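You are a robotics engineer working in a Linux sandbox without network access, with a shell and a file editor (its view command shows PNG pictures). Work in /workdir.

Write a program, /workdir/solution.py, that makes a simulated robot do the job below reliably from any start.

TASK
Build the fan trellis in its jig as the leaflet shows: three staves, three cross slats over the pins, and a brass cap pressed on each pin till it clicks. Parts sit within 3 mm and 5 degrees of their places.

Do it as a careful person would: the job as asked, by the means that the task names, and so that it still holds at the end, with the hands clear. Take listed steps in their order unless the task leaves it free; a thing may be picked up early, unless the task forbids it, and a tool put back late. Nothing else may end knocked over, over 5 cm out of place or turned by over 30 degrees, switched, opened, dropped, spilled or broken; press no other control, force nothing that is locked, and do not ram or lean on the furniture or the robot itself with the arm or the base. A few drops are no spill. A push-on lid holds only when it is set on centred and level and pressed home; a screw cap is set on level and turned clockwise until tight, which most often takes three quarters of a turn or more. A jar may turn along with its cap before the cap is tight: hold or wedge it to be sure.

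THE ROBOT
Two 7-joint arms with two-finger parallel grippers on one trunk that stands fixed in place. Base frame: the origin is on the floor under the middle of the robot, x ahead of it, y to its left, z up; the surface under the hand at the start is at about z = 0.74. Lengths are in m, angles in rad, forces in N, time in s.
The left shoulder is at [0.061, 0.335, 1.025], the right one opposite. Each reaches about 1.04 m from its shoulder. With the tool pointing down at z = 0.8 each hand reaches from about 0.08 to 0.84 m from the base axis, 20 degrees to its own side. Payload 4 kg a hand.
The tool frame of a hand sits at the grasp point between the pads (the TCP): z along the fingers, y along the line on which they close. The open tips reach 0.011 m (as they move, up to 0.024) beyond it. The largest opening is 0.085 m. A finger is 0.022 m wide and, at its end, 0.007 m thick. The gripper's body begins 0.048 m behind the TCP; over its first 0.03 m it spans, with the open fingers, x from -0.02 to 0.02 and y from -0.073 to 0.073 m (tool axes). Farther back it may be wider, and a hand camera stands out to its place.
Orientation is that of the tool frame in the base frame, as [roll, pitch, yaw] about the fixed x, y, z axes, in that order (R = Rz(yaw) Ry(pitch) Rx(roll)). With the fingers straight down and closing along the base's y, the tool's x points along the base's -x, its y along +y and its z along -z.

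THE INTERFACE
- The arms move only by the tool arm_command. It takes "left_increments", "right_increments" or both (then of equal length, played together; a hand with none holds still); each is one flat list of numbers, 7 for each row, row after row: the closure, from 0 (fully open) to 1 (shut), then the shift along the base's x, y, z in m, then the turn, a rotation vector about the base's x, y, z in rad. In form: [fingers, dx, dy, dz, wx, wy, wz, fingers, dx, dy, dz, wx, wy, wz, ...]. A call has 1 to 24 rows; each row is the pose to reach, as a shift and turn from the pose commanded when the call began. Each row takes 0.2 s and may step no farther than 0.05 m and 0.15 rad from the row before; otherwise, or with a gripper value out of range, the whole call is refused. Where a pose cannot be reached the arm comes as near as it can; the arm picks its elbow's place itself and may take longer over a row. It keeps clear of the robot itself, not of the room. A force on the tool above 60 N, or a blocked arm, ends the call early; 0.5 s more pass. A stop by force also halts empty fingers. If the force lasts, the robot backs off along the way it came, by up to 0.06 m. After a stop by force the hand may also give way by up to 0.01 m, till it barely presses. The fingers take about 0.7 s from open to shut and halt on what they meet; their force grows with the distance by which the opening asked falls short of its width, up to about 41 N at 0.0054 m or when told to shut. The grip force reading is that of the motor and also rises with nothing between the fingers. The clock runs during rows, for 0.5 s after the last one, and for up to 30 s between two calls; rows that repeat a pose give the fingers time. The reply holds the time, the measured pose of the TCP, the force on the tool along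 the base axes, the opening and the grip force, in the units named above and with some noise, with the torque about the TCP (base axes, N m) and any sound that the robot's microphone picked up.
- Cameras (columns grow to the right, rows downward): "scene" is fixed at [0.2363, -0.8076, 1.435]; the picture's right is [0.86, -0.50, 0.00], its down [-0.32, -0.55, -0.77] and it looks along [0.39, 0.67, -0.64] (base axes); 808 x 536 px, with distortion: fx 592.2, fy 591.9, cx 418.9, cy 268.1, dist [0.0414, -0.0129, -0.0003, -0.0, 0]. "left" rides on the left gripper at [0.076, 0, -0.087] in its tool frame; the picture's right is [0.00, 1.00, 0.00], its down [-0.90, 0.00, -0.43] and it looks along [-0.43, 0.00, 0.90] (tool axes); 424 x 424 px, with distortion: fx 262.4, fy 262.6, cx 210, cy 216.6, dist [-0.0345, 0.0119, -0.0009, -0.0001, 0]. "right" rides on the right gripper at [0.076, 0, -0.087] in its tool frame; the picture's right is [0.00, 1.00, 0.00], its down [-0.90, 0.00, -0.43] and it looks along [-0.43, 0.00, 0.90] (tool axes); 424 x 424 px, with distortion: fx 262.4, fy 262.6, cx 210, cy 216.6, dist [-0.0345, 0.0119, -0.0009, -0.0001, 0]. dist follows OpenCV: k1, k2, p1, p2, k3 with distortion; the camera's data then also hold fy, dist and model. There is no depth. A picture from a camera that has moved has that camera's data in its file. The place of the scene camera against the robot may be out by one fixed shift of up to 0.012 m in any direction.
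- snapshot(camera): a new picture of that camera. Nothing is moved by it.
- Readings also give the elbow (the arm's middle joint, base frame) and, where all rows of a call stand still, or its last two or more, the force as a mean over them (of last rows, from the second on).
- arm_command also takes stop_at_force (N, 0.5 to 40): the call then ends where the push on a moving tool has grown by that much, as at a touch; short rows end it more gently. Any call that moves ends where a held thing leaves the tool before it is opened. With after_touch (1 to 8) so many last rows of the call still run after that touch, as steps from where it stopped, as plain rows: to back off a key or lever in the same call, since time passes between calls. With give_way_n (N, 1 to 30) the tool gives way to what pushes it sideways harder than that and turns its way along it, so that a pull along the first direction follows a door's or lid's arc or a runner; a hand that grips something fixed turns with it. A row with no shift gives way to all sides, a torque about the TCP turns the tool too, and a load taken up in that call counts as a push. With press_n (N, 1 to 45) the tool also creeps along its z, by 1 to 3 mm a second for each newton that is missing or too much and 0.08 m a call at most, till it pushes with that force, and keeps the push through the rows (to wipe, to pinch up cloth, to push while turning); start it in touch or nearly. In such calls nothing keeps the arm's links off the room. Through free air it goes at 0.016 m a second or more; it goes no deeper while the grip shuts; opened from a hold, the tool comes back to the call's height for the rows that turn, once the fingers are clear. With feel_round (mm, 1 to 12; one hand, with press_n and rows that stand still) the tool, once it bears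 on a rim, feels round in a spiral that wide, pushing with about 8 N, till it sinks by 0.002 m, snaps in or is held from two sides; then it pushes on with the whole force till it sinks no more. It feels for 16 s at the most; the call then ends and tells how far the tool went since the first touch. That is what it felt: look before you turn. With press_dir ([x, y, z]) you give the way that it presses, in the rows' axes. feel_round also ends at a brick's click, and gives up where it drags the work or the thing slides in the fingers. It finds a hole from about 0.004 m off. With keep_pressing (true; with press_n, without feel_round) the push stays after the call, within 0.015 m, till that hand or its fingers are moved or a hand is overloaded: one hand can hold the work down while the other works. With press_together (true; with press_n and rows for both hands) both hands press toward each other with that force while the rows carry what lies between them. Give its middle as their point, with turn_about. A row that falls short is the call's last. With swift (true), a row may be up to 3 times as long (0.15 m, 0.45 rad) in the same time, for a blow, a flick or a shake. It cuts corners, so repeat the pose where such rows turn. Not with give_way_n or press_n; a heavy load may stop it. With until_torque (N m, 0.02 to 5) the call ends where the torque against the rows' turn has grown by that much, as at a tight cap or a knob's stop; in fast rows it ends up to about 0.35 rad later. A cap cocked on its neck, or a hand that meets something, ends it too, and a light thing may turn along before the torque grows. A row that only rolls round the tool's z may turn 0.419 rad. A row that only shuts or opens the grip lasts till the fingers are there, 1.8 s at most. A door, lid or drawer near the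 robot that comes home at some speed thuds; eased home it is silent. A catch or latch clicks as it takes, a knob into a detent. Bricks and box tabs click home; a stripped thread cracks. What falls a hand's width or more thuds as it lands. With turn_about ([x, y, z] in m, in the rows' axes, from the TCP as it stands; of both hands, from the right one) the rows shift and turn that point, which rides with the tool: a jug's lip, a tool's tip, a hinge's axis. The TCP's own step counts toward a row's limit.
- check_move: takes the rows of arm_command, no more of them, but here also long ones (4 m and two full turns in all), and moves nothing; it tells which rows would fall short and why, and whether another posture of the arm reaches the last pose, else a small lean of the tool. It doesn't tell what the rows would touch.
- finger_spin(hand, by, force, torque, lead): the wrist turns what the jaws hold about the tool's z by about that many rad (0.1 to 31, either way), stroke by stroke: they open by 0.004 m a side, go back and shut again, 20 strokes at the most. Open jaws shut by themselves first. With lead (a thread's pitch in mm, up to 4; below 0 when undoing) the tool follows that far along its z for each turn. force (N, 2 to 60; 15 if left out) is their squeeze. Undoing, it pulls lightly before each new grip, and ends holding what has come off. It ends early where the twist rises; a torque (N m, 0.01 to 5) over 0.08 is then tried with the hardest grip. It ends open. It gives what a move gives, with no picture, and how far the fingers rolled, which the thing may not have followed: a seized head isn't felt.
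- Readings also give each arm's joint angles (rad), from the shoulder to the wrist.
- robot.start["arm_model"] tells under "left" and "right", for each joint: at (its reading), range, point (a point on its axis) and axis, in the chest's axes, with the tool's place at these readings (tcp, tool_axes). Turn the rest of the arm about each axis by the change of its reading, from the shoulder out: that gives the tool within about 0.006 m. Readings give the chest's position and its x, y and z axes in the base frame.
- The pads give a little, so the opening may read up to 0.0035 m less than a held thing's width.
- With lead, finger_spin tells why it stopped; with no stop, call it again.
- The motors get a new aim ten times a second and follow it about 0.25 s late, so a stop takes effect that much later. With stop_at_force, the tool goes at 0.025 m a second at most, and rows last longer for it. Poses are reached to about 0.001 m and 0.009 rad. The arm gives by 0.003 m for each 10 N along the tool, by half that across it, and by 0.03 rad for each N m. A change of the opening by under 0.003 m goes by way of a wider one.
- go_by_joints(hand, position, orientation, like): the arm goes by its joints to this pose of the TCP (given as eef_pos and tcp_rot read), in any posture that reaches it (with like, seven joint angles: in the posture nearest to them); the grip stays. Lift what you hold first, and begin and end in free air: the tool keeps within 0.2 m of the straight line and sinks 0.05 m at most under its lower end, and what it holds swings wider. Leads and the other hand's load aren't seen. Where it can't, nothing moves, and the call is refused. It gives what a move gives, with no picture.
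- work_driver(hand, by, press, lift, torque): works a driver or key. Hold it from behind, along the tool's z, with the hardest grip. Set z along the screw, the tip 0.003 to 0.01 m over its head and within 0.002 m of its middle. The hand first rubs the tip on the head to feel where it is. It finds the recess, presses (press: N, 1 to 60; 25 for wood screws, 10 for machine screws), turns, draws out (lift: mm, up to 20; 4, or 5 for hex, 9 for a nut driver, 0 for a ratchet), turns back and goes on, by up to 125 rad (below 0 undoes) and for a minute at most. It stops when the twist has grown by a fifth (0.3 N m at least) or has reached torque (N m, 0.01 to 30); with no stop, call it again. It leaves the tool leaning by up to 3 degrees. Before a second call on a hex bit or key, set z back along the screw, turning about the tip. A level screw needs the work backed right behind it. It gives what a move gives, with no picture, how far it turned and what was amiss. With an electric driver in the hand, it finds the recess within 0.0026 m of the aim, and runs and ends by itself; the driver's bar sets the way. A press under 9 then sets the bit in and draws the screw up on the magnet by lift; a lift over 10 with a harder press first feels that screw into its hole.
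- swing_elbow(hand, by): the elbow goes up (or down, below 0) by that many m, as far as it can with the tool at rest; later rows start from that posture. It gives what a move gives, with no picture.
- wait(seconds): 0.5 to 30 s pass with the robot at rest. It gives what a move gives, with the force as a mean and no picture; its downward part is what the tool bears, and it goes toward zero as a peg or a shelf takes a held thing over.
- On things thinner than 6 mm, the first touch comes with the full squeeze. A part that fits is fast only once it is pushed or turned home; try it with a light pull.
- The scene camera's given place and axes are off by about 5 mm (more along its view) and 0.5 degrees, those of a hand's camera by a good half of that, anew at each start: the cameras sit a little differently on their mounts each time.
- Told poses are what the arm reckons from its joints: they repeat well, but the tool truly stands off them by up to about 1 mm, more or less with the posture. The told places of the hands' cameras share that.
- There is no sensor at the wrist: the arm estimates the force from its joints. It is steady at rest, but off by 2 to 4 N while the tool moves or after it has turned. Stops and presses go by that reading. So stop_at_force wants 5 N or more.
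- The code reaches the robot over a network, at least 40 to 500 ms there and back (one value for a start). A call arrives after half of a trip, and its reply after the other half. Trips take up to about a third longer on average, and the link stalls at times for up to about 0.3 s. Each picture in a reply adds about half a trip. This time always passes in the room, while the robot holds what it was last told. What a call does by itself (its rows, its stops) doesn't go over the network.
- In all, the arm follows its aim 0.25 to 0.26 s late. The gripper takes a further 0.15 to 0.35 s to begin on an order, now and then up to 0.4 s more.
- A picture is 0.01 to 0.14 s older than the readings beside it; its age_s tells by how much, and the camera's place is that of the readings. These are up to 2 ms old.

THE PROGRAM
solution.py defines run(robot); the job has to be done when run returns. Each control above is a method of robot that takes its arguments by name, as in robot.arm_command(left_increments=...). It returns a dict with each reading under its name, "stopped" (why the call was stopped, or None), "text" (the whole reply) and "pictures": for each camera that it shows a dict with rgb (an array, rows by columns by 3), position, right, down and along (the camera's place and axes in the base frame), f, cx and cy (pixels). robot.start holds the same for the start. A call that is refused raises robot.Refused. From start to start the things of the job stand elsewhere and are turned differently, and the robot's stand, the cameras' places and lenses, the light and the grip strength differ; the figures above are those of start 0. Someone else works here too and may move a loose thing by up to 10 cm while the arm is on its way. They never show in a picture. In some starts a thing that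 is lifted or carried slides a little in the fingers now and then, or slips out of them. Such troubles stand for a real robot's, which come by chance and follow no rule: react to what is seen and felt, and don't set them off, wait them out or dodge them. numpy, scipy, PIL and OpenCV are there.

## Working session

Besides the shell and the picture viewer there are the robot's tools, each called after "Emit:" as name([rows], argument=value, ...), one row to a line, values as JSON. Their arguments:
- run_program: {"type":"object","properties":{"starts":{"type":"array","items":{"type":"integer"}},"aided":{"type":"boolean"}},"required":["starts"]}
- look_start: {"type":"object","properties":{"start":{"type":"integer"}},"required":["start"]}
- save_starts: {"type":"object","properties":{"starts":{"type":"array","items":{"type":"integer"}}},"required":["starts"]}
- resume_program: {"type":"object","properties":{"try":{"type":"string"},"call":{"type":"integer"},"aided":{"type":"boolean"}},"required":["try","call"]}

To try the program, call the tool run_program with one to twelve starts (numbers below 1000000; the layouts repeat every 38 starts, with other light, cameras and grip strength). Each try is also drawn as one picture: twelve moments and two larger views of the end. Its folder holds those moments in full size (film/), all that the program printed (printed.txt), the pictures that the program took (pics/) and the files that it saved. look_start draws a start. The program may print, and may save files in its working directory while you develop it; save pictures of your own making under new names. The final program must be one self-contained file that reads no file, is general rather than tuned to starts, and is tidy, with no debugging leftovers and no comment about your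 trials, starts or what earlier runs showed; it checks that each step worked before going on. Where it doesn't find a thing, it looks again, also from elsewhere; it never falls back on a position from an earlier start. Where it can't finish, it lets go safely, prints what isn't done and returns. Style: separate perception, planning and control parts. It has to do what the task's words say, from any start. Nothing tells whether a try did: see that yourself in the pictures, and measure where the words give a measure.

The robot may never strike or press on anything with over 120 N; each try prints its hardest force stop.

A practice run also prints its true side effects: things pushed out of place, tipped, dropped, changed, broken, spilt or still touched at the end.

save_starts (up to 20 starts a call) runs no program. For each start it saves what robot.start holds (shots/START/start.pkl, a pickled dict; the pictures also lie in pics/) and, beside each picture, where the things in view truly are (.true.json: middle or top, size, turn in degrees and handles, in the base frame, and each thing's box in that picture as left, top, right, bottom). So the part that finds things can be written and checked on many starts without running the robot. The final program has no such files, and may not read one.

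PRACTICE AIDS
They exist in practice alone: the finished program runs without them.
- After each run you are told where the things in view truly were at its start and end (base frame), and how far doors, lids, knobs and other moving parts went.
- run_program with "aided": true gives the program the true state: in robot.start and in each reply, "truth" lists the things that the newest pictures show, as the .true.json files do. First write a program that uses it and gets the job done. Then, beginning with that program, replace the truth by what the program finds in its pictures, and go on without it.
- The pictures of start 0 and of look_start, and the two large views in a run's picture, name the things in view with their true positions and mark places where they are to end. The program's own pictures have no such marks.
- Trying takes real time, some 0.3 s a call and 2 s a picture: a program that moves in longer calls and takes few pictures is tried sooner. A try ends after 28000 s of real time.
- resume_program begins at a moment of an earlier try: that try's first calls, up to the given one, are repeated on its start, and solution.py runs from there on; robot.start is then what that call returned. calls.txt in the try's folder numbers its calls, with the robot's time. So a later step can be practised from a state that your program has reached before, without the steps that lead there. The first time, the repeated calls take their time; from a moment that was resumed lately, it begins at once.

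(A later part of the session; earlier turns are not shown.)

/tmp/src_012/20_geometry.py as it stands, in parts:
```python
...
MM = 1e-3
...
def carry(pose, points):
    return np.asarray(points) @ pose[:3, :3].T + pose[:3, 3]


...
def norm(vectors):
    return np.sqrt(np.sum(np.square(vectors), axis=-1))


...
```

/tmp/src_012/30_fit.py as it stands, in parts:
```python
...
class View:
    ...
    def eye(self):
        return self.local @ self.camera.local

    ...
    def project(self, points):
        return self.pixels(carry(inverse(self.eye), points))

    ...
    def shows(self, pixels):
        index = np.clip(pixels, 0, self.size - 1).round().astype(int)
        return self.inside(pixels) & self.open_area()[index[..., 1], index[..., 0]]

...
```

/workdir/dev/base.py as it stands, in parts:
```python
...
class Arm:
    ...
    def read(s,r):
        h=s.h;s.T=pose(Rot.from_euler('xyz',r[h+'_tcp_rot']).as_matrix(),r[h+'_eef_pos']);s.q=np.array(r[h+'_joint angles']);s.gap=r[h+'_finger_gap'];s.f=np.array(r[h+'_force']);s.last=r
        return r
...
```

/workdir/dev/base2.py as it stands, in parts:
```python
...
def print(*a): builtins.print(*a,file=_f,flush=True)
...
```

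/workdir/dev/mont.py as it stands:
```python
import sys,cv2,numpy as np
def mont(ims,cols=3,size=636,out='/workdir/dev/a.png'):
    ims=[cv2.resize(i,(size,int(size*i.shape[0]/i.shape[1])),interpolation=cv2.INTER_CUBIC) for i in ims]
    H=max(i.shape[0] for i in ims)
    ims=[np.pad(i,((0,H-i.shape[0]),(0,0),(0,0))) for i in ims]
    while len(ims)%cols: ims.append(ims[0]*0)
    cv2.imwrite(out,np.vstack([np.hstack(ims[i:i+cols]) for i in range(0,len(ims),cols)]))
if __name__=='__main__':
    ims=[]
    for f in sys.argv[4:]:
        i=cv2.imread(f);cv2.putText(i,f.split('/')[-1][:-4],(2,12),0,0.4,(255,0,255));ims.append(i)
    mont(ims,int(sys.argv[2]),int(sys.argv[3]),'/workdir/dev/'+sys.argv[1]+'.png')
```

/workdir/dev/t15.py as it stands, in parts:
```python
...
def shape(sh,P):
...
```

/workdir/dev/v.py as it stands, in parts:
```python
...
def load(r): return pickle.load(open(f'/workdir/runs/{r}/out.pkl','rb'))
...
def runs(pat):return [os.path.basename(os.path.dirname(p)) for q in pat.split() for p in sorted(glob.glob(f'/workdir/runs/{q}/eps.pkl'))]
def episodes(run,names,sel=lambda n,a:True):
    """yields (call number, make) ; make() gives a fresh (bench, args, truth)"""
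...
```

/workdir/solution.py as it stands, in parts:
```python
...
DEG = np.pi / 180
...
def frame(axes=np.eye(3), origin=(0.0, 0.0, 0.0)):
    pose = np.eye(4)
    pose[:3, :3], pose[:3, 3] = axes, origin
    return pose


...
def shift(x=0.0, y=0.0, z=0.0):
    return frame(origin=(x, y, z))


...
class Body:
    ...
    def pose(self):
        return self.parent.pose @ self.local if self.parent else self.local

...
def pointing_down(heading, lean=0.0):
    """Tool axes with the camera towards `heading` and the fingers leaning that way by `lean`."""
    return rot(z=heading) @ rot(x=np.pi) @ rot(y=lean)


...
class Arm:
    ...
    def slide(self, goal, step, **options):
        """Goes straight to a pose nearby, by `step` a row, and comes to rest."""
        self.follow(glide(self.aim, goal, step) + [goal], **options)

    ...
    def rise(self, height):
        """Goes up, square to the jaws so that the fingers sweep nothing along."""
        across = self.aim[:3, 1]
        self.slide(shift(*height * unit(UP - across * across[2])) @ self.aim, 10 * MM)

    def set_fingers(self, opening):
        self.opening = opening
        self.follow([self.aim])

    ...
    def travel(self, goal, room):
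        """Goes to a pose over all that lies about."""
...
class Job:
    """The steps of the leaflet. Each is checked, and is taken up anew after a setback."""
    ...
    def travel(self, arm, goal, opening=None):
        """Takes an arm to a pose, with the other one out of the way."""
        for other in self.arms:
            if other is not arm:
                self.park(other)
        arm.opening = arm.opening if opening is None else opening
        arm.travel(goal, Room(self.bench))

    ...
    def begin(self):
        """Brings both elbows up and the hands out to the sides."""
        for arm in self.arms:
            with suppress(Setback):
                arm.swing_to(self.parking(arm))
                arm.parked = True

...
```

```bash
cd /workdir; cat src/40_detect.py | tail -c +29700; cat dev/lg dev/v.py dev/wrap.py dev/ed.py
```

```text
 of its pin, or None if they show no bare pin."""
        others = self.bodies(self.built[Slot(PINNED, slot.side)]) + [load]
        cap, pin = Body(CAP, self.seat(slot)), Body(PIN, self.seat(slot) @ shift(z=-21.5 * MM))
        capped = refine(views, cap, slack((1, 1, 2), 2), others, (4, 2, 2)).share()
        bare = refine(views, pin, slack((1.5, 1.5, 0.5), 0.01), others, (3, 2, 2)).share()
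        trace("pin", bare, capped, offset(self.seat(slot), pin.pose @ shift(z=21.5 * MM))[:3] / MM)
        return pin.pose @ shift(z=21.5 * MM) if bare > max(capped, 0.28) else None

    def seat(self, slot):
        """The pose that a part is to take, suited to how the staves have come to lie."""
        def pin(side):
            return carry(self.built[Slot(PINNED, side)].local, (PIN_XS[slot.row] * MM, 0, 20 * MM))[:2]

        local = slot.local
        if slot.shape is CAP:
            local[:2, 3] = pin(slot.side)
        elif slot.shape in SLATS:
            x, y = (pin(1) + pin(-1)) / 2
            notch = local[0, 3] + self.built[Slot(NOTCHED)].local[0, 3] - stave_slot(0)[0, 3]
            local[:2, 3] = np.clip(notch, x - 1.2 * MM, x + 1.2 * MM), y
        return self.jig.pose @ local

    def sits_in(self, part, slot):
        miss = inverse(self.seat(slot)) @ part.pose
        trace("sits", miss[:3, 3] / MM, rotvec(miss[:3, :3]) / DEG) if norm(miss[:3, 3]) < 0.03 else 0
        if slot.shape is CAP:
            return norm(miss[:2, 3]) < 3 * MM and abs(miss[2, 3]) < 7 * MM and miss[2, 2] > 0.9
        ends = np.outer((-1, 1), (part.shape.corners[:, 0].max(), 0, 0))
        either_way = np.sign(miss[0, 0]) if slot.shape in SLATS else 1
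        upright = abs(miss[2, 2]) if slot.shape in SLATS else miss[2, 2]
        return upright > np.cos(6 * DEG) and np.abs(carry(miss, ends * either_way) - ends).max() < 2.7 * MM

    def build_in(self, part, slot):
        self.loose.remove(part)
        local = slot.local
        local[:2, 3] = carry(inverse(self.jig.pose), self.seat(slot)[:3, 3] if slot.shape is CAP else part.place)[:2]
        self.built[slot] = Body(part.shape, local, self.jig)


#!/bin/bash
# lg RUN from to [width]
awk -F'[][ ]' -v a=$2 -v b=$3 '$2>=a && $2<=b' /workdir/runs/$1/log.txt | grep -v 'JOINTS' | cut -c1-${4:-150}
import os;os.environ['OPENBLAS_NUM_THREADS']='1'
import sys,glob,pickle,time;sys.path.insert(0,'/workdir/dev')
from mont import mont
for _f in sorted(glob.glob('/workdir/src/*.py')): exec(compile(open(_f).read(),_f,'exec'))
np.set_printoptions(precision=2,suppress=True,linewidth=200,legacy="1.25")
def load(r): return pickle.load(open(f'/workdir/runs/{r}/out.pkl','rb'))
def mk(p,cam):
    v=View(p,cam,p['gap']);v.rgb=p['rgb'];v.p=p;return v
def draw(v,bodies,others=(),k=3,mask=True,crop=None):
    im=cv2.resize(np.ascontiguousarray(v.rgb[...,::-1]),None,fx=k,fy=k,interpolation=cv2.INTER_CUBIC)
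    if mask:
        cs,_=cv2.findContours(cv2.resize((~v.open_area()).astype(np.uint8),None,fx=k,fy=k),cv2.RETR_LIST,cv2.CHAIN_APPROX_NONE);cv2.drawContours(im,cs,-1,(255,128,0),1)
    if bodies:
        o=Outline(v,list(bodies),others)
        for u in (v.project(o.points())+.5)*k-.5: cv2.circle(im,tuple(int(round(x)) for x in u),1,(255,0,255),-1)
    if crop is not None:
        u=(v.project(np.array(crop[0]))+.5)*k;im=cv2.getRectSubPix(im,(crop[1]*k,)*2,tuple(float(x) for x in np.clip(u,0,423*k)))
    return im
def tune(P,score,steps=(1.0,0.5,0.3),keys=None):
    for st in steps:
        for k in keys or list(P):
            x0=P[k];f=lambda x:score({**P,k:x})
            xs=[x0-st,x0,x0+st];ys=[f(x) for x in xs]
            for _ in range(4):
                if ys[0]>ys[1] and ys[0]>ys[2]: xs=[xs[0]-st]+xs[:2];ys=[f(xs[0])]+ys[:2]
                elif ys[2]>ys[1]: xs=xs[1:]+[xs[2]+st];ys=ys[1:]+[f(xs[2])]
            d=ys[0]-2*ys[1]+ys[2]
            P[k]=round(float(xs[1]+(np.clip(0.5*(ys[0]-ys[2])/d,-1,1)*st if d<0 else 0)),2)
        print(st,score(P),P,flush=True)
from wrap import calls
def rundir(s): return sorted(glob.glob(f'/workdir/runs/*_start{s}'))[-1] if isinstance(s,int) else '/workdir/runs/'+s
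def allviews(s,cams=None):
    C=calls(rundir(s)+'/calls.pkl');cams=cams or {h:Camera(h) for h in ('left','right')};V=[]
    for n,(name,kw,r) in enumerate(C):
        if name=='snapshot':
            h=kw['camera'];p=r['pictures'][h];p['gap']=last[h+'_finger_gap'];v=mk(p,cams[h]);v.n=n;v.truth=r.get('truth');V.append(v)
        elif isinstance(r,dict): last=r
    return V,C[0][2].get('truth')
def cmp(b,T):
    k=b.shape.name.split()[0];c=[t for t in T if k in t['name']]
    if not c: return f' {k}?'
    t=min(c,key=lambda t:norm(b.place[:2]-t['centre'][:2]));e=norm(b.place[:2]-t['centre'][:2])*1e3
    a=(heading_of(b.pose)/DEG-t['yaw']+180)%360-180
    if k in('short','medium','long','board'):a=a%180-90
    if k=='cap':return f' c{e:.0f}' if e<8 else f' c!{b.place}'
    return f' {k[:2]}{e:.0f}'+(f'/{a:.0f}!' if abs(a)>2 else '')
S6=[40, 42, 45, 46, 55, 58, 59, 60, 64, 68, 72, 74]
def setup(s):
    _,cams,b,j=[d for d in pickle.load(open('/workdir/dev/cal6.pkl','rb')) if d[0]==s][0]
    A,T=allviews(f'006_start{s}')
    for v in A:v.camera.local=cams[v.camera.hand]
    L=[v for v in A if v.camera.hand=='left'];R=[v for v in A if v.camera.hand=='right']
    return L,R,T,Body(BOARD,b),Body(JIG,j)
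def trace(*a):pass
from wrap import fmt
SH={s.name:s for s in (CAP,JIG,BOARD,*STAVES,*SLATS)}
def runs(pat):return [os.path.basename(os.path.dirname(p)) for q in pat.split() for p in sorted(glob.glob(f'/workdir/runs/{q}/eps.pkl'))]
def episodes(run,names,sel=lambda n,a:True):
    """yields (call number, make) ; make() gives a fresh (bench, args, truth)"""
    C=calls(rundir(run)+'/calls.pkl')
    for name,n,st,args in calls(rundir(run)+'/eps.pkl'):
        if name not in names.split() or not sel(n,args):continue
        def make(st=st,args=args):
            B=Bench();cams={};T=[]
            if st['board'] is not None:B.board=Body(BOARD,st['board'])
            if st['jig'] is not None:B.jig=Body(JIG,st['jig'])
            B.built={Slot(SH[s[1]],s[2],s[3]):Body(SH[s[1]],l,B.jig) for s,l in st['built']};B.loose=[Body(SH[s],p) for s,p in st['loose']]
            def up(x):
                if isinstance(x,list):return [up(y) for y in x]
                if not isinstance(x,tuple):return x
                if x[0]=='slot':return Slot(SH[x[1]],x[2],x[3])
                if x[0]=='body':return B.loose[x[4]] if x[4] is not None else Body(SH[x[1]],x[2],hand=x[3])
                c=cams.setdefault(x[2],Camera(x[2]));c.local,c.references=x[3],x[4];r=C[x[1]][2]
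                v=View(r['pictures'][x[2]],c,x[6]);v.told=v.local=x[5];v.n=x[1];v.rgb=r['pictures'][x[2]]['rgb'];v.truth=r.get('truth') or []
                T[:]=v.truth+[t for t in T if t not in v.truth];return v
            return B,up(args),T
        yield n,make
"""Development only: records every call for offline replay; the program never sees the truth."""
import pickle,time,sys,traceback,numpy as np
DROPS=[0,0]
class Logged:
    def __init__(s,robot,path='calls.pkl'):
        s._r=robot;s.Refused=robot.Refused;s._f=open(path,'wb');s.start=dict(robot.start)
        s._log('start',{},dict(s.start));s.truth=s.start.pop('truth',None) or [];s.t=0;s.n=0;s.armed=False;s.p,s.left=DROPS[:2];s.only=(DROPS+[''])[2];s.shape='';s.rng=np.random.default_rng()
    def _log(s,*a): pickle.dump(a,s._f);s._f.flush()
    def inject(s,kw):
        k=[k for k in kw if 'incre' in k][0];R=np.reshape(kw[k],(-1,7)).copy()
        armed,s.armed=s.armed,len(R)==1 and R[0,0]==1
        if armed and len(R)>6 and R[-1,3]>.01 and s.rng.random()<s.p and s.left>0 and s.only in s.shape:
            i=s.rng.integers(2,len(R)-2);R[i:,0]=.5;kw[k]=R[:i+3].ravel().tolist();s.left-=1;return k
    def __getattr__(s,name):
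        def call(**kw):
            s.n+=1;inj=name=='arm_command' and s.inject(kw)
            try: r=getattr(s._r,name)(**kw)
            except s.Refused as e: s._log(name,kw,str(e));raise
            if inj:r=s._r.arm_command(**{inj:[1,0,0,0,0,0,0]});r['stopped']='INJECTED DROP'
            s._log(name,kw,r);s.t=r.get('time',s.t)
            if name=='snapshot':s.truth=r.get('truth') or []
            elif name!='arm_command':s.trace('JOINTS')
            if r.get('heard') and r['heard']!='snap':s.trace('HEARD',r['heard'])
            return {k:v for k,v in r.items() if k!='truth'}
        return call
def fmt(x,T):
    if hasattr(x,'shape') and hasattr(x,'local'):
        k=x.shape.name.split()[0];c=[t for t in T if k in t['name']];P=x.pose
        p=(P@[0,0,{'pinned':.009,'notched':.0025,'jig':-.0025}.get(k,0),1])[:3];tl=np.degrees(np.arccos(np.clip(P[2,2],-1,1)))
        if not c: return f'<{k} {fmt(p*1e3,T)} t{tl:.0f}>'
        t=min(c,key=lambda t:np.linalg.norm(p-t['centre']));e=(p-t['centre'])*1e3
        if np.abs(e).max()>15:return f'<{k} NONE {fmt(p*1e3,T)}>'
        return f"<{k} e{fmt(e,T)} t{tl:.0f}/{t['tilt']}>"
    if isinstance(x,np.ndarray):return '['+' '.join('%.1f'%v for v in x.ravel())+']'
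    if isinstance(x,(float,np.floating)):return '%.3g'%x if abs(x)<.1 or abs(x)>10 else '%.2f'%x
    if isinstance(x,tuple):return ' '.join(fmt(v,T) for v in x)
    return str(x)
def wrap(run,G,path='calls.pkl',log='log.txt'):
    def run2(robot):
        r=Logged(robot,path);f=open(log,'w')
        def trace(*a):print(f'[{r.n} {r.t:.0f}s]',fmt(a,r.truth),file=f,flush=True)
        def say(*a):trace('SAY',*a);print(f'[{r.n}]',*a)
        hook(G,r);G['print']=say;G['trace']=r.trace=trace
        try: run(r)
        except Exception: say(traceback.format_exc()[-500:])
    return run2
def calls(path):
    out=[]
    with open(path,'rb') as f:
        while True:
            try: out.append(pickle.load(f))
            except EOFError: return out
def hook(G,r,path='eps.pkl'):
    """records the arguments of the bench's perception calls"""
    f=open(path,'wb');V=G['View'];vi=V.__init__
    def init(s,*a):vi(s,*a);s.n=r.n
    V.__init__=init
    A=G['Arm'];ag=A.grip
    def grip(s,lie,g):r.shape=lie.shape.name;return ag(s,lie,g)
    A.grip=grip
    def pk(x,B):
        if isinstance(x,V):return ('view',x.n,x.camera.hand,x.camera.local,x.camera.references,x.told,x.gap)
        if isinstance(x,G['Body']):return ('body',x.shape.name,x.pose,x.hand,B.loose.index(x) if x in B.loose else None)
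        if isinstance(x,G['Slot']):return ('slot',x.shape.name,x.side,x.row)
        if isinstance(x,list):return [pk(y,B) for y in x]
        return None if isinstance(x,G['TopView']) else x
    def w(name,fn):
        def g(B,*a,**k):
            st=dict(board=B.board and B.board.local,jig=B.jig and B.jig.local,built=[(pk(s,B),b.local) for s,b in B.built.items()],loose=[(b.shape.name,b.pose) for b in B.loose])
            pickle.dump((name,r.n,st,pk(list(a),B)),f);f.flush();return fn(B,*a,**k)
        return g
    for name in ('identify','confirm','track','track_load','find_parts','find_fixtures','find_pin','find_near'):
        if hasattr(G['Bench'],name):setattr(G['Bench'],name,w(name,getattr(G['Bench'],name)))
def ROLL(r):
    import os
    on=int(abs(r.start['left_eef_pos'][0])*1e4)%2==0
    if on:r.p=0;r.left=3
    return on
class F:
    def __init__(s,k):
        import glob;s.p=glob.glob(f'/workdir/src/{k}*')[0];s.s=open(s.p).read()
    def __enter__(s):return s
    def __exit__(s,t,*a):
        if t is None:open(s.p,'w').write(s.s)
    def r(s,a,b):
        assert s.s.count(a)==1,(s.s.count(a),a);s.s=s.s.replace(a,b)
    def span(s,a,b,new):
        assert s.s.count(a)==1,(s.s.count(a),a);i=s.s.index(a);j=s.s.index(b,i+1) if b else len(s.s);s.s=s.s[:i]+new+s.s[j:]
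```

```bash
cd /workdir; dev/lg 014_start78 880 1010 170; echo; ls runs/014_start78; ls runs | grep -E 'start(2|40|78)$'
```

```text
[882 2031s] entered [0.5 0.0 -0.2]
[885 2035s] grip 14.3 [1.0 0.6 0.3]
[889 2041s] press [0.5 0.5 -1.8] [2.0 1.8 10.5] [-1.0 -0.7 11.5] 1
[892 2045s] BUILT right cap of the medium slat
[899 2061s] accept cap 0.65 0.71 60.9 <cap e[0.9 -1.3 -1.7] t4/0>
[899 2061s] plan 8.36 right 5.23 26 0.028 [-11.0 -0.0 22.6]
[902 2071s] accept cap 0.67 0.65 89.6 <cap e[0.1 -0.6 1.1] t4/0>
[904 2075s] down [-0.1 0.3 -0.0]
[905 2077s] SAY right cap of the long slat: the right arm was stopped: stopped in row 1 (right hand): the held thing left the tool; the commanded pose is now the measured
[934 2127s] in slot? 0.13 left cap of the long slat
[934 2127s] in slot? 0.19 right cap of the long slat
[934 2127s] survey <board e[1.0 0.2 0.9] t0/0> <jig e[0.9 0.2 -1.0] t0/0> <notched e[0.6 0.1 -0.0] t0/0> <pinned e[0.6 0.5 -0.6] t0/0> <pinned e[1.5 -0.5 -0.4] t0/0> <sho
[940 2140s] track 0.81 0.81 0.70 <jig e[0.4 0.1 -0.6] t0/0>
[940 2140s] accept cap 0.85 0.75 99.5 <cap e[1.2 0.1 1.9] t176/180>
[940 2140s] plan inf None
[940 2140s] plan inf None
[940 2140s] plan inf None
[946 2184s] DRAGGED [-8.0 0.0 0.0] [-0.1 -0.2 0.4]
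[953 2196s] track 0.81 0.80 0.81 <jig e[0.4 -0.1 -0.6] t0/0>
[953 2196s] accept cap 0.77 0.71 96.3 <cap e[-0.4 -0.3 0.3] t157/154>
[953 2196s] plan inf None
[953 2196s] plan inf None
[953 2196s] plan inf None
[958 2223s] DRAGGED [-8.0 0.0 0.0] [1.1 -0.6 4.3]
[966 2242s] track 0.80 0.80 0.80 <jig e[0.9 0.1 -0.6] t0/0>
[966 2242s] accept cap 0.77 0.76 83.9 <cap e[-0.3 -0.0 1.2] t89/90>
[966 2242s] plan inf None
[966 2242s] plan inf None
[966 2242s] plan 23.5 left 16.6 26 0.018 [4.5 0.0 24.6]
[969 2262s] accept cap 0.78 0.70 63 <cap e[-0.5 -0.0 1.2] t89/90>
[971 2266s] down [-0.0 -0.7 1.8]
[972 2267s] grip 13.5 [0.7 -1.4 2.8]
[973 2269s] SAY left cap of the long slat: the left arm was stopped: stopped in row 4 (left hand): the held thing left the tool; the commanded pose is now the measured on
[999 2309s] in slot? 0.17 left cap of the long slat
[999 2309s] in slot? 0.26 right cap of the long slat
[999 2309s] survey <board e[1.0 0.3 0.9] t0/0> <jig e[1.0 0.1 -0.6] t0/0> <notched e[0.1 -0.7 0.4] t0/0> <pinned e[0.0 0.3 -0.4] t0/0> <pinned e[-0.0 -0.0 0.2] t0/0> <sho
[1005 2322s] track 0.81 0.81 0.67 <jig e[0.6 0.0 -0.6] t0/0>
[1005 2322s] accept cap 0.72 0.71 111 <cap e[1.7 2.3 1.5] t155/160>
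[1005 2322s] plan inf None
[1005 2322s] plan inf None
[1005 2322s] plan inf None
[1010 2347s] DRAGGED [3.1 -7.4 0.0] [0.5 0.2 2.6]

calls.pkl
calls.txt
eps.pkl
film
film.png
log.txt
pics
printed.txt
solution.py
006_start40
007_start2
010_start2
013_start40
014_start78
```

Emit:
look_start(start=2)

```text
time: 0.0
left_eef_pos: [0.4959, 0.2218, 1.0339]
left_tcp_rot: [-3.141, 0.0, 3.141]
left_force: [0.0, 0.0, 0.0]
left_torque: [0.0, 0.0, 0.0]
left_finger_gap: 0.0851
left_finger_force: 0.1
left_joint angles: [-0.216, 0.436, -0.698, 1.45, 0.281, 1.356, 2.646]
left_elbow: [0.2279, 0.3741, 1.408]
right_eef_pos: [0.465, -0.2807, 1.0883]
right_tcp_rot: [-3.142, 0.0, -3.141]
right_force: [0.0, 0.0, 0.0]
right_torque: [0.0, 0.0, 0.0]
right_finger_gap: 0.0851
right_finger_force: 0.0
right_joint angles: [-0.686, 0.525, -1.344, 1.431, 0.51, 1.58, 2.524]
right_elbow: [0.2121, -0.468, 1.3919]
chest position: [-0.0, 0.0, 1.0248]
chest axes: [[1.0, 0.0004, 0.0], [-0.0004, 1.0, 0.0], [0.0, 0.0, 1.0]]
pictures: runs/015_start2/pics/000_scene.png, runs/015_start2/pics/000_right.png, runs/015_start2/pics/000_left.png
```

View /workdir/runs/015_start2/pics/000_scene.png

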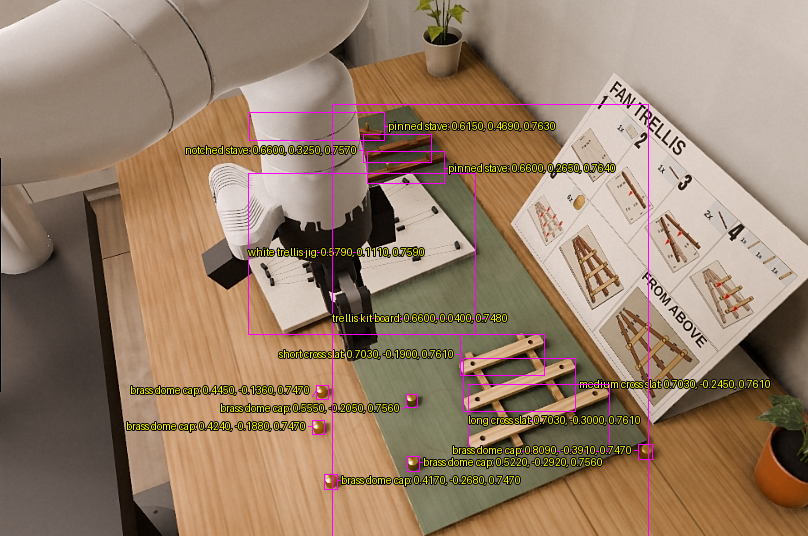

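```bash
cd /workdir; cat dev/cl.py; cat dev/t29.py; cat dev/show.py; python dev/cl.py 014_start78 899 908; for r in 007_start2 010_start2 013_start40; do echo $r; cat runs/$r/printed.txt | cut -c1-150 | head -20; done
```

```text
# cl.py RUN from to : raw calls
exec(open('/workdir/dev/v.py').read())
C=calls(rundir(sys.argv[1])+'/calls.pkl')
for a,b in zip(sys.argv[2::2],sys.argv[3::2]):
  for n in range(int(a),int(b)+1):
    name,kw,r=C[n]
    if name=='snapshot':continue
    h=kw.get('hand') or [k for k in kw if 'incr' in k][0].split('_')[0]
    if isinstance(r,str):print(n,name,{k:np.round(v,2) if k!='hand' else v for k,v in kw.items()},r);continue
    print(n,name[:3],h[0],len(kw.get(h+'_increments',[]))//7,(np.array(r[h+'_eef_pos'])*1e3).round(),np.array(r[h+'_tcp_rot']),'q',np.array(r[h+'_joint angles']),'F',np.array(r[h+'_force']).round(),r['stopped'] or '',r.get('heard') or '',r['text'].split('\n')[0][:150] if 'short' in r['text'] or 'reach' in r['text'] else '')
exec(open('/workdir/dev/v.py').read())
out=[]
for r in runs(sys.argv[1]):
    C=calls(rundir(r)+'/calls.pkl');T=[];last=None
    for n,(name,kw,x) in enumerate(C):
        if not isinstance(x,dict):continue
        if name=='arm_command':
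            k=[k for k in kw if 'incre' in k][0];h=k.split('_')[0]
            if len(kw[k])==7 and kw[k][0]==1:
                P=frame(Rotation.from_euler('xyz',last[h+'_tcp_rot']).as_matrix(),last[h+'_eef_pos']);tip=carry(P,(0,0,.024))
                c=[t for t in T if 'cap' in t['name'] and norm(tip-t['centre'])<.015]
                if c:
                    d=tip-c[0]['centre'];z=(d@P[:3,2])/P[2,2]/MM;out.append((z,c[0]['tilt'],np.degrees(np.arccos(-P[2,2])),x[h+'_finger_gap']/MM,(x[h+'_eef_pos'][2]-P[2,3])/MM,abs(d@P[:3,0])/MM))
        if name!='snapshot':last=x
        T=x.get('truth') or T
O=np.array(out);U=O[O[:,1]<10];U=U[np.argsort(U[:,0])]
print('upright',len(U));print(' '.join('%.1f/%d/%d'%(u[0],u[2],u[3]) for u in U if u[0]>-2.5))
L=O[O[:,1]>=10];print(' '.join('%.1f/t%d/%d/%.0f'%tuple(u[:4]) for u in L[np.argsort(L[:,0])] if u[0]>-4 or abs(u[3]-14.3)>1))
print(np.sort(U[U[:,3]>5][:,5])[-12:])
# show.py RUN n n n ... : raw pictures of those calls
exec(open('/workdir/dev/v.py').read())
s=sys.argv[1];V,T=allviews(int(s) if s.isdigit() else s);ns=[int(a) for a in sys.argv[2:]]
ims=[]
for n in ns:
    v=min(V,key=lambda v:abs(v.n-n));im=draw(v,[],k=2,mask=False);cv2.putText(im,f'{v.n} {v.camera.hand}',(5,30),0,1,(0,0,255),2);ims.append(im)
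mont(ims,min(3,len(ims)) if len(ims)!=4 else 2,640 if len(ims)<5 else 520)
900 arm r 22 [ 674. -305.  878.] [ 3.14  0.45 -1.93] q [ 0.11  0.85  0.57  1.31 -0.95  1.23 -1.23] F [ 1. -2.  1.]   
901 arm r 8 [ 804. -401.  808.] [-3.14  0.45 -2.1 ] q [-0.13  1.25  0.56  0.61 -1.    1.35 -1.55] F [ 2. -3.  0.]   
903 arm r 1 [ 804. -402.  808.] [-3.14  0.45 -2.1 ] q [-0.13  1.25  0.56  0.61 -1.    1.35 -1.55] F [ 1. -3. -0.]   
904 arm r 8 [ 804. -401.  770.] [ 3.14  0.46 -2.09] q [-0.13  1.3   0.57  0.62 -1.04  1.31 -1.5 ] F [ 2. -1. -1.]   
905 arm r 1 [ 804. -402.  774.] [ 3.14  0.46 -2.09] q [-0.13  1.3   0.57  0.62 -1.04  1.32 -1.51] F [ 0. -3.  2.] stopped in row 1 (right hand): the held thing left the tool; the commanded pose is now the measured one  
906 arm r 10 [ 804. -402.  860.] [-3.14  0.46 -2.09] q [-0.15  1.21  0.58  0.53 -1.    1.45 -1.61] F [ 3. -2.  0.]   
907 arm r 20 [ 400. -570.  920.] [-3.14 -0.    0.  ] q [-0.26  0.41  0.49  1.82 -0.23  0.96  0.85] F [ 3. -3.  1.]   
908 go_ r 0 [ 401. -570.  920.] [-3.14  0.   -0.  ] q [-0.61  0.4   0.01  1.8  -0.    0.95  0.62] F [ 2. -3. -1.]   
007_start2
[79] notched stave: the notched stave is not where it was
[112] notched stave: seen closely, this is a pinned stave
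[143] notched stave: seen closely, this is a pinned stave
[176] notched stave: seen closely, this is a pinned stave
[209] notched stave: seen closely, this is a pinned stave
[240] notched stave: seen closely, this is a pinned stave
[273] notched stave: seen closely, this is a pinned stave
[275] Not done: notched stave, left pinned stave, right pinned stave, short slat, medium slat, long slat, left cap of the short slat, left cap of the 
010_start2
[360] left cap of the long slat: no hand gets at the part
[398] left cap of the long slat: no hand gets at the part
[432] left cap of the long slat: no hand gets at the part
[460] left cap of the long slat: there is no way to look at it closely
[496] left cap of the long slat: no hand gets at the part
[529] left cap of the long slat: no hand gets at the part
[563] left cap of the long slat: no hand gets at the part
[564] Not done: left cap of the long slat
013_start40
[213] left cap of the short slat: the left arm was stopped: INJECTED DROP
[255] left cap of the short slat: the left arm was stopped: INJECTED DROP
[330] left cap of the medium slat: the left arm was stopped: INJECTED DROP
[404] right cap of the short slat: the left arm was stopped: INJECTED DROP
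[445] right cap of the short slat: the left arm was stopped: INJECTED DROP
[479] right cap of the short slat: no hand gets at the part
[516] right cap of the short slat: the cap has been moved
[616] right cap of the long slat: the right arm finds no way to its goal
[651] left cap of the long slat: no hand gets at the part
[689] right cap of the long slat: the right arm finds no way to its goal
[730] left cap of the long slat: the fingers did not close on the cap
[770] left cap of the long slat: the fingers did not close on the cap
[810] left cap of the long slat: the fingers did not close on the cap
[846] left cap of the long slat: no hand gets at the part
[887] left cap of the long slat: the fingers did not close on the cap
[924] right cap of the long slat: the right arm finds no way to its goal
[964] left cap of the long slat: the fingers did not close on the cap
[1004] left cap of the long slat: the fingers did not close on the cap
[1045] left cap of the long slat: the fingers did not close on the cap
[1084] left cap of the long slat: the fingers did not close on the cap
```

```bash
cd /workdir; cat > dev/t30.py <<'E'
import json,glob,numpy as np
for s in range(38):
    T={}
    for f in glob.glob(f'shots/{s}/pics/*.true.json')+glob.glob(f'shots/{s}/*.true.json'):
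        d=json.load(open(f));d=d['things'] if isinstance(d,dict) and 'things' in d else d
        for t in d:T[(t['name'],tuple(t['centre']))]=t
    T=list(T.values())
    b=[t for t in T if 'board' in t['name']][0]
    o=[t for t in T if not any(k in t['name'] for k in('board','cap','stave','slat','jig'))]
    print(s,np.round(b['centre'][:2],2),b['yaw'],' | '.join(f"{t['name'][:14]} {np.round(np.subtract(t['centre'],b['centre'])*1e3).astype(int)} {np.round(np.array(t['size'])*1e3).astype(int)} {t['yaw']}" for t in o))
E
python dev/t30.py | cut -c1-230
```

```text
0 [ 0.66 -0.06] -90.0 
1 [0.66 0.04] -90.0 
2 [0.66 0.04] -90.0 
3 [0.66 0.04] -90.0 
4 [0.66 0.04] -90.0 
5 [0.66 0.04] -90.0 
6 [ 0.71 -0.01] -90.0 
7 [0.66 0.04] -90.0 
8 [ 0.66 -0.01] -90.0 
9 [0.66 0.04] -90.0 
10 [0.71 0.09] -90.0 
11 [0.66 0.04] -90.0 
12 [0.71 0.09] -90.0 
13 [0.71 0.04] -90.0 
14 [ 0.71 -0.06] -90.0 
15 [ 0.66 -0.01] -90.0 
16 [0.66 0.09] -90.0 
17 [ 0.71 -0.01] -90.0 
18 [0.71 0.04] -90.0 
19 [0.66 0.14] -90.0 
20 [0.66 0.04] -90.0 
21 [ 0.71 -0.01] -90.0 
22 [ 0.66 -0.06] -90.0 
23 [ 0.66 -0.06] -90.0 
24 [0.66 0.04] -90.0 
25 [0.66 0.14] -90.0 
26 [0.71 0.14] -90.0 
27 [0.66 0.04] -90.0 
28 [0.66 0.04] -90.0 
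29 [0.66 0.09] -90.0 
30 [0.66 0.04] -90.0 
31 [0.71 0.09] -90.0 
32 [ 0.66 -0.06] -90.0 silver flecked [ 287 -524   90] [139 131 183] 90.0
33 [0.66 0.04] -90.0 
34 [ 0.66 -0.06] -90.0 
35 [ 0.66 -0.01] -90.0 Traceback (most recent call last):
  File "/workdir/dev/t30.py", line 8, in <module>
    b=[t for t in T if 'board' in t['name']][0]
      ~~~~~~~~~~~~~~~~~~~~~~~~~~~~~~~~~~~~~~^^^
IndexError: list index out of range
```

```bash
cd /workdir; python dev/show.py 014_start78 895 897 899 902
```

```text
(no output)
```

View /workdir/dev/a.png

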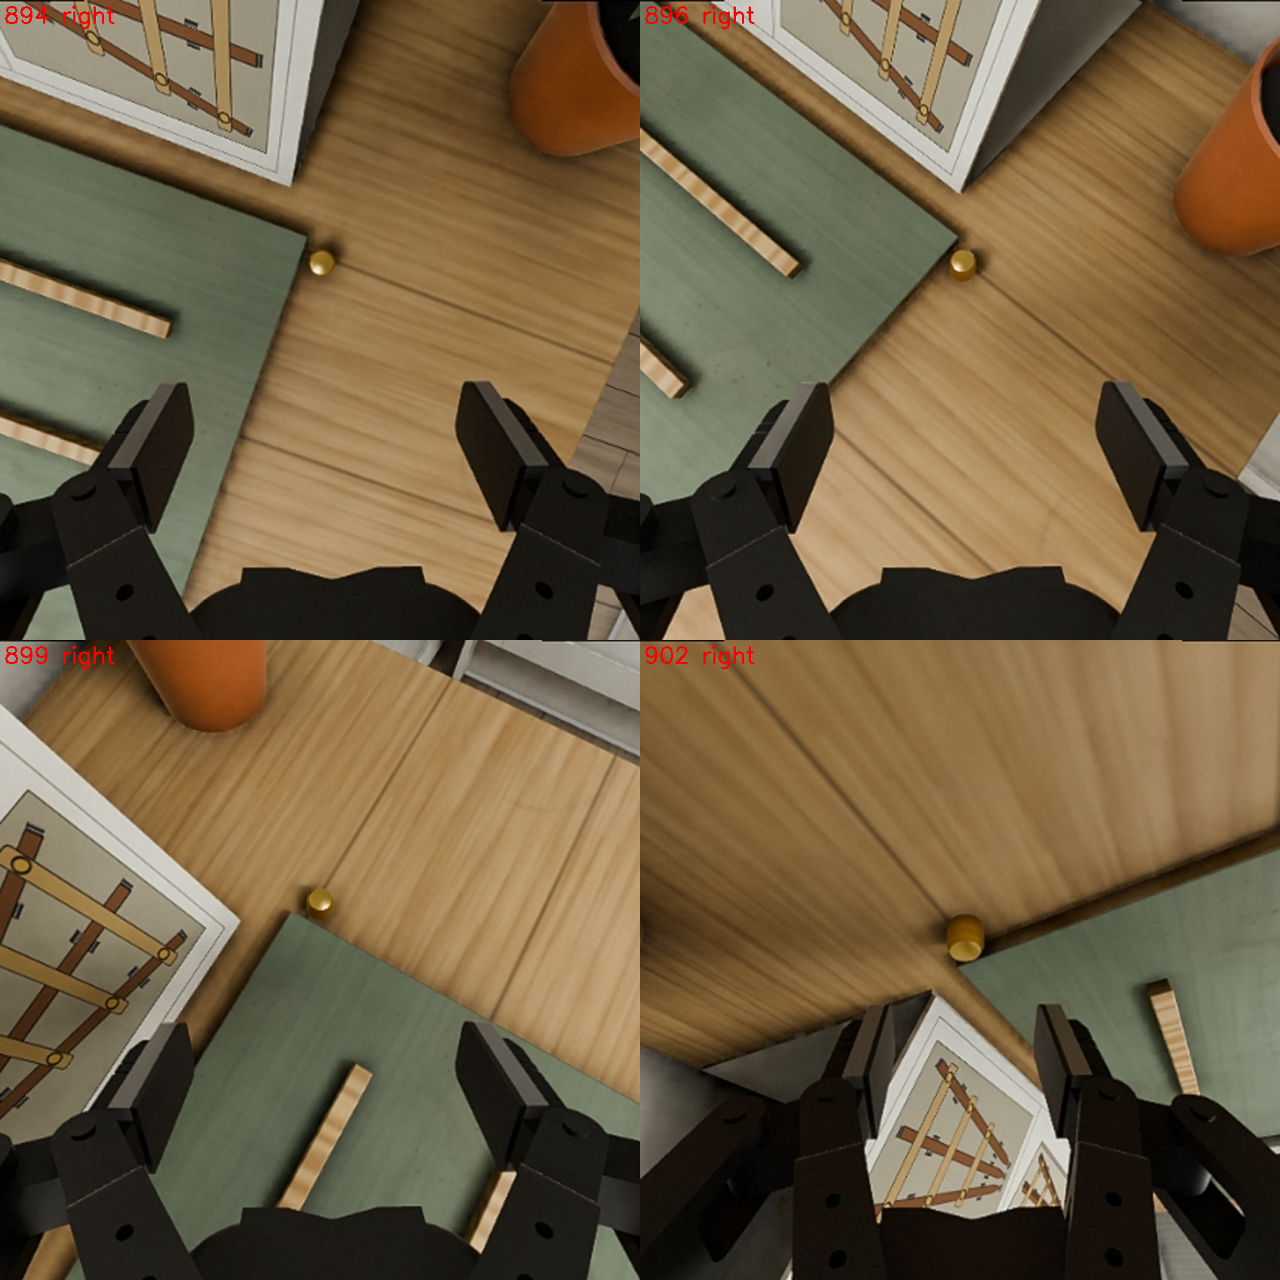

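```bash
cd /workdir; cat > dev/t30.py <<'E'
exec(open('/workdir/dev/v.py').read())
seen={};ims=[]
for r in runs('009_* 010_* 011_* 013_* 014_*'):
    seen[int(r.split('start')[1])%38]=r
for l in sorted(seen):
    r=seen[l]
    n,make=next(episodes(r,'find_parts'));B,(top,V),T=make()
    g=np.dstack([*np.meshgrid(np.arange(260,130,-1.5),np.arange(700,-700,-2.),indexing='ij')]);g=np.dstack([g,np.full(g.shape[:2],-9.)])*MM
    G=carry(B.board.pose,g).astype(np.float32);out=np.zeros((*g.shape[:2],3),np.uint8);best=np.zeros(g.shape[:2])
    for v in V:
        p=v.project(G).astype(np.float32);w=v.shows(p)*(v.eye[2,3]-.74)/norm(G-v.eye[:3,3])
        c=cv2.remap(np.ascontiguousarray(v.rgb[...,::-1]),p[...,0],p[...,1],1);out[w>best]=c[w>best];best=np.maximum(best,w)
    for x in(166,200):out[int((260-x)/1.5),::6]=(0,0,255)
    cv2.putText(out,str(l),(2,20),0,.7,(255,0,0),2);out[-2:]=0;ims.append(out)
ims+=[ims[0]*0]*(len(ims)%2);h=len(ims)//2
cv2.imwrite('dev/a.png',np.hstack([np.vstack(ims[:h]),np.vstack(ims[h:])]))
E
python dev/t30.py
```

```text
(no output)
```

View /workdir/dev/a.png

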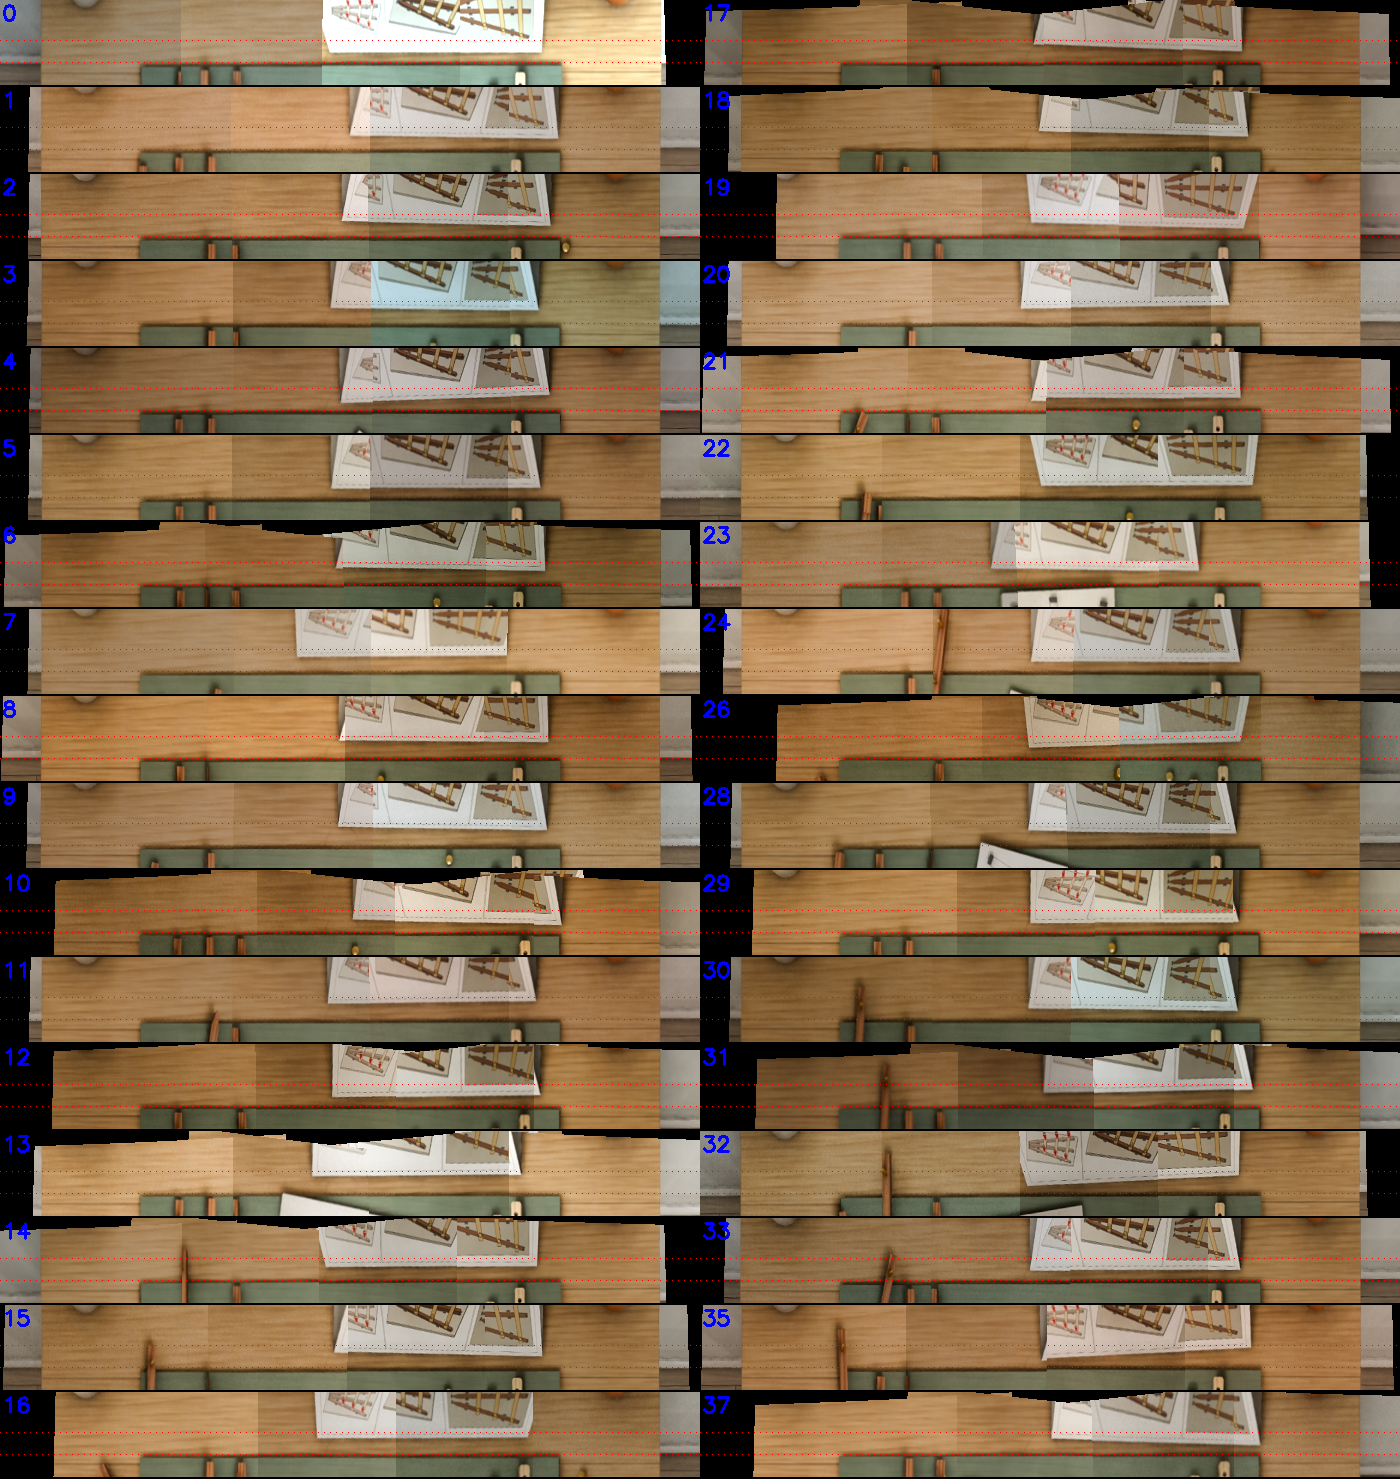

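```bash
cd /workdir; grep calibrated runs/014_start78/log.txt | cut -c1-100; cat > dev/x_bite.py <<'E'

def trace(*a):pass
def run(robot):
    job=Job(robot);job.begin();arm=job.arms[1];room=type('R',(),dict(travel_z=.8,clearance=lambda s,p:1))()
    def caps():
        return [t for t in robot.snapshot(camera='right')['truth'] if 'cap' in t['name']]
    for place,lean,along in (((.445,-.136),0,0),((.424,-.188),26,0),((.417,-.268),-26,0),((.555,-.205),0,7.5),((.522,-.292),26,5.5)):
        c=np.r_[place,.7475+.009*(place[0]>.5)]
        for h in (-2,-1,0,1,2,3,4):
            def goal(c):return frame(pointing_down(0,lean*DEG),c+(along*MM,0,h*MM))@shift(z=-.024)
            arm.opening=.028
            if h==-2:
                arm.travel(shift(z=.03)@goal(c),room);t=min(caps(),key=lambda t:norm(c-t['centre']));c=np.array(t['centre'])
            arm.slide(goal(c),5*MM);arm.slide(goal(c),5*MM);z0=arm.pose[2,3];l0=arm.lag/MM
            try:
                arm.set_fingers(0);g,dz=arm.gap,arm.pose[2,3]-z0
                arm.slide(shift(z=.004)@goal(c),2*MM);g2=arm.gap;arm.slide(goal(c),2*MM);arm.set_fingers(.028)
                print(c.round(4),lean,along,h,'lag %.1f gap %.1f dz %.1f gap2 %.1f'%(l0[2],g/MM,dz/MM,g2/MM))
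                if g2<.01:break
            except Setback as e:
                print(lean,along,h,'dz %.1f'%((arm.pose[2,3]-z0)/MM),str(e)[40:90]);break
        arm.rise(.04)
E
cat src/*.py dev/x_bite.py > solution.py
```

```text
[34 67s] calibrated right -0.0533 [-2.2 1.9 -4.2 -0.2 0.0 0.3]
[42 87s] calibrated left 0.69 [-0.3 0.8 3.9 -0.2 0.0 -0.1]
```

Emit:
run_program(starts=[2], aided=true)

```text
start 2: the program crashed; ended at 64 s after 36 calls; force stops 0; side effects: none; picture: runs/016_start2/film.png
truly, at the start (base frame, m): white trellis jig middle [0.579, 0.111, 0.759], turned 6.0 degrees; pinned stave middle [0.66, 0.265, 0.764], turned 0.0 degrees; pinned stave middle [0.615, 0.469, 0.763], turned -43.0 degrees; notched stave middle [0.66, 0.325, 0.757], turned 0.0 degrees; short cross slat middle [0.703, -0.19, 0.761], turned -90.0 degrees; medium cross slat middle [0.703, -0.245, 0.761], turned -90.0 degrees; long cross slat middle [0.703, -0.3, 0.761], turned -90.0 degrees; brass dome cap middle [0.424, -0.188, 0.747], turned 167.0 degrees; brass dome cap middle [0.522, -0.292, 0.756], turned 180.0 degrees; brass dome cap middle [0.809, -0.391, 0.747], turned -41.0 degrees; brass dome cap middle [0.417, -0.268, 0.747], turned 143.0 degrees; brass dome cap middle [0.555, -0.205, 0.756], turned -100.0 degrees; brass dome cap middle [0.445, -0.136, 0.747], turned -151.0 degrees; trellis kit board middle [0.66, 0.04, 0.748], turned -90.0 degrees
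truly, at the end (base frame, m): white trellis jig middle [0.579, 0.111, 0.759], turned 6.0 degrees; pinned stave middle [0.66, 0.265, 0.764], turned 0.0 degrees; pinned stave middle [0.615, 0.469, 0.763], turned -43.0 degrees; notched stave middle [0.66, 0.325, 0.757], turned 0.0 degrees; short cross slat middle [0.703, -0.19, 0.761], turned -90.0 degrees; medium cross slat middle [0.703, -0.245, 0.761], turned -90.0 degrees; long cross slat middle [0.703, -0.3, 0.761], turned -90.0 degrees; brass dome cap middle [0.424, -0.188, 0.747], turned 167.0 degrees; brass dome cap middle [0.522, -0.292, 0.756], turned 180.0 degrees; brass dome cap middle [0.809, -0.391, 0.747], turned -41.0 degrees; brass dome cap middle [0.417, -0.268, 0.747], turned 143.0 degrees; brass dome cap middle [0.555, -0.205, 0.756], turned -100.0 degrees; brass dome cap middle [0.445, -0.134, 0.747], turned -152.0 degrees; trellis kit board middle [0.66, 0.04, 0.748], turned -90.0 degrees
[ 0.445 -0.136  0.747] 0 0 -2 lag -0.2 gap 14.7 dz -0.1 gap2 14.7
[ 0.445 -0.136  0.747] 0 0 -1 lag -0.3 gap 14.7 dz 0.0 gap2 14.7
[ 0.445 -0.136  0.747] 0 0 0 lag 0.2 gap 14.7 dz 0.0 gap2 14.7
[ 0.445 -0.136  0.747] 0 0 1 lag 0.2 gap 14.7 dz 0.2 gap2 14.5
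0 0 2 dz 5.9 w 4 (right hand): the held thing left the tool; th
Traceback (most recent call last):
  File "solution.py", line 2294, in run
    arm.travel(shift(z=.03)@goal(c),room);t=min(caps(),key=lambda t:norm(c-t['centre']));c=np.array(t['centre'])
    ~~~~~~~~~~^^^^^^^^^^^^^^^^^^^^^^^^^^^
  File "solution.py", line 1828, in travel
    raise Setback(f"the {self.hand} arm finds no way to its goal")
<run_path>.Setback: the right arm finds no way to its goal
```

```bash
cd /workdir; cat > dev/x_bite.py <<'E'

def trace(*a):pass
def run(robot):
    job=Job(robot);job.begin();arm=job.arms[1]
    def caps():
        return [t for t in robot.snapshot(camera='right')['truth'] if 'cap' in t['name'] or 'slat' in t['name']]
    for c,lean,along,hd in (((.424,-.188,.747),26,0,0),((.417,-.268,.747),18,3,0),((.555,-.205,.756),0,7.5,0),((.522,-.292,.756),26,-5.5,0),((.703,-.19,.761),0,0,0)):
        c=np.array(c)
        for h in (-2,-1,0,.5,1,1.5,2,2.5,3,3.5,4):
            def goal(c):return frame(pointing_down(hd,lean*DEG),c+(along*MM,0,h*MM))@shift(z=-.024)
            arm.opening=.032
            if h==-2:
                arm.slide(shift(z=.04)@goal(c),.03);t=min(caps(),key=lambda t:norm(c-t['centre']));c=np.array(t['centre']);print(c,t['size'],lean,along)
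            arm.slide(goal(c),5*MM);arm.slide(goal(c),5*MM);z0=arm.pose[2,3];l0=arm.lag/MM;dz=9
            try:
                arm.set_fingers(0);g,dz=arm.gap,arm.pose[2,3]-z0
                arm.slide(shift(z=.004)@goal(c),2*MM);g2=arm.gap;arm.slide(goal(c),2*MM);arm.set_fingers(.032)
                print(h,'lag %.1f gap %.1f dz %.1f gap2 %.1f'%(l0[2],g/MM,dz/MM,g2/MM))
                if g2<.01:break
            except Setback as e:
                print(h,'dz %.1f %.1f'%(dz/MM,(arm.pose[2,3]-z0)/MM),str(e)[35:90]);break
        arm.rise(.04)
E
cat src/*.py dev/x_bite.py > solution.py
```

```text
(no output)
```

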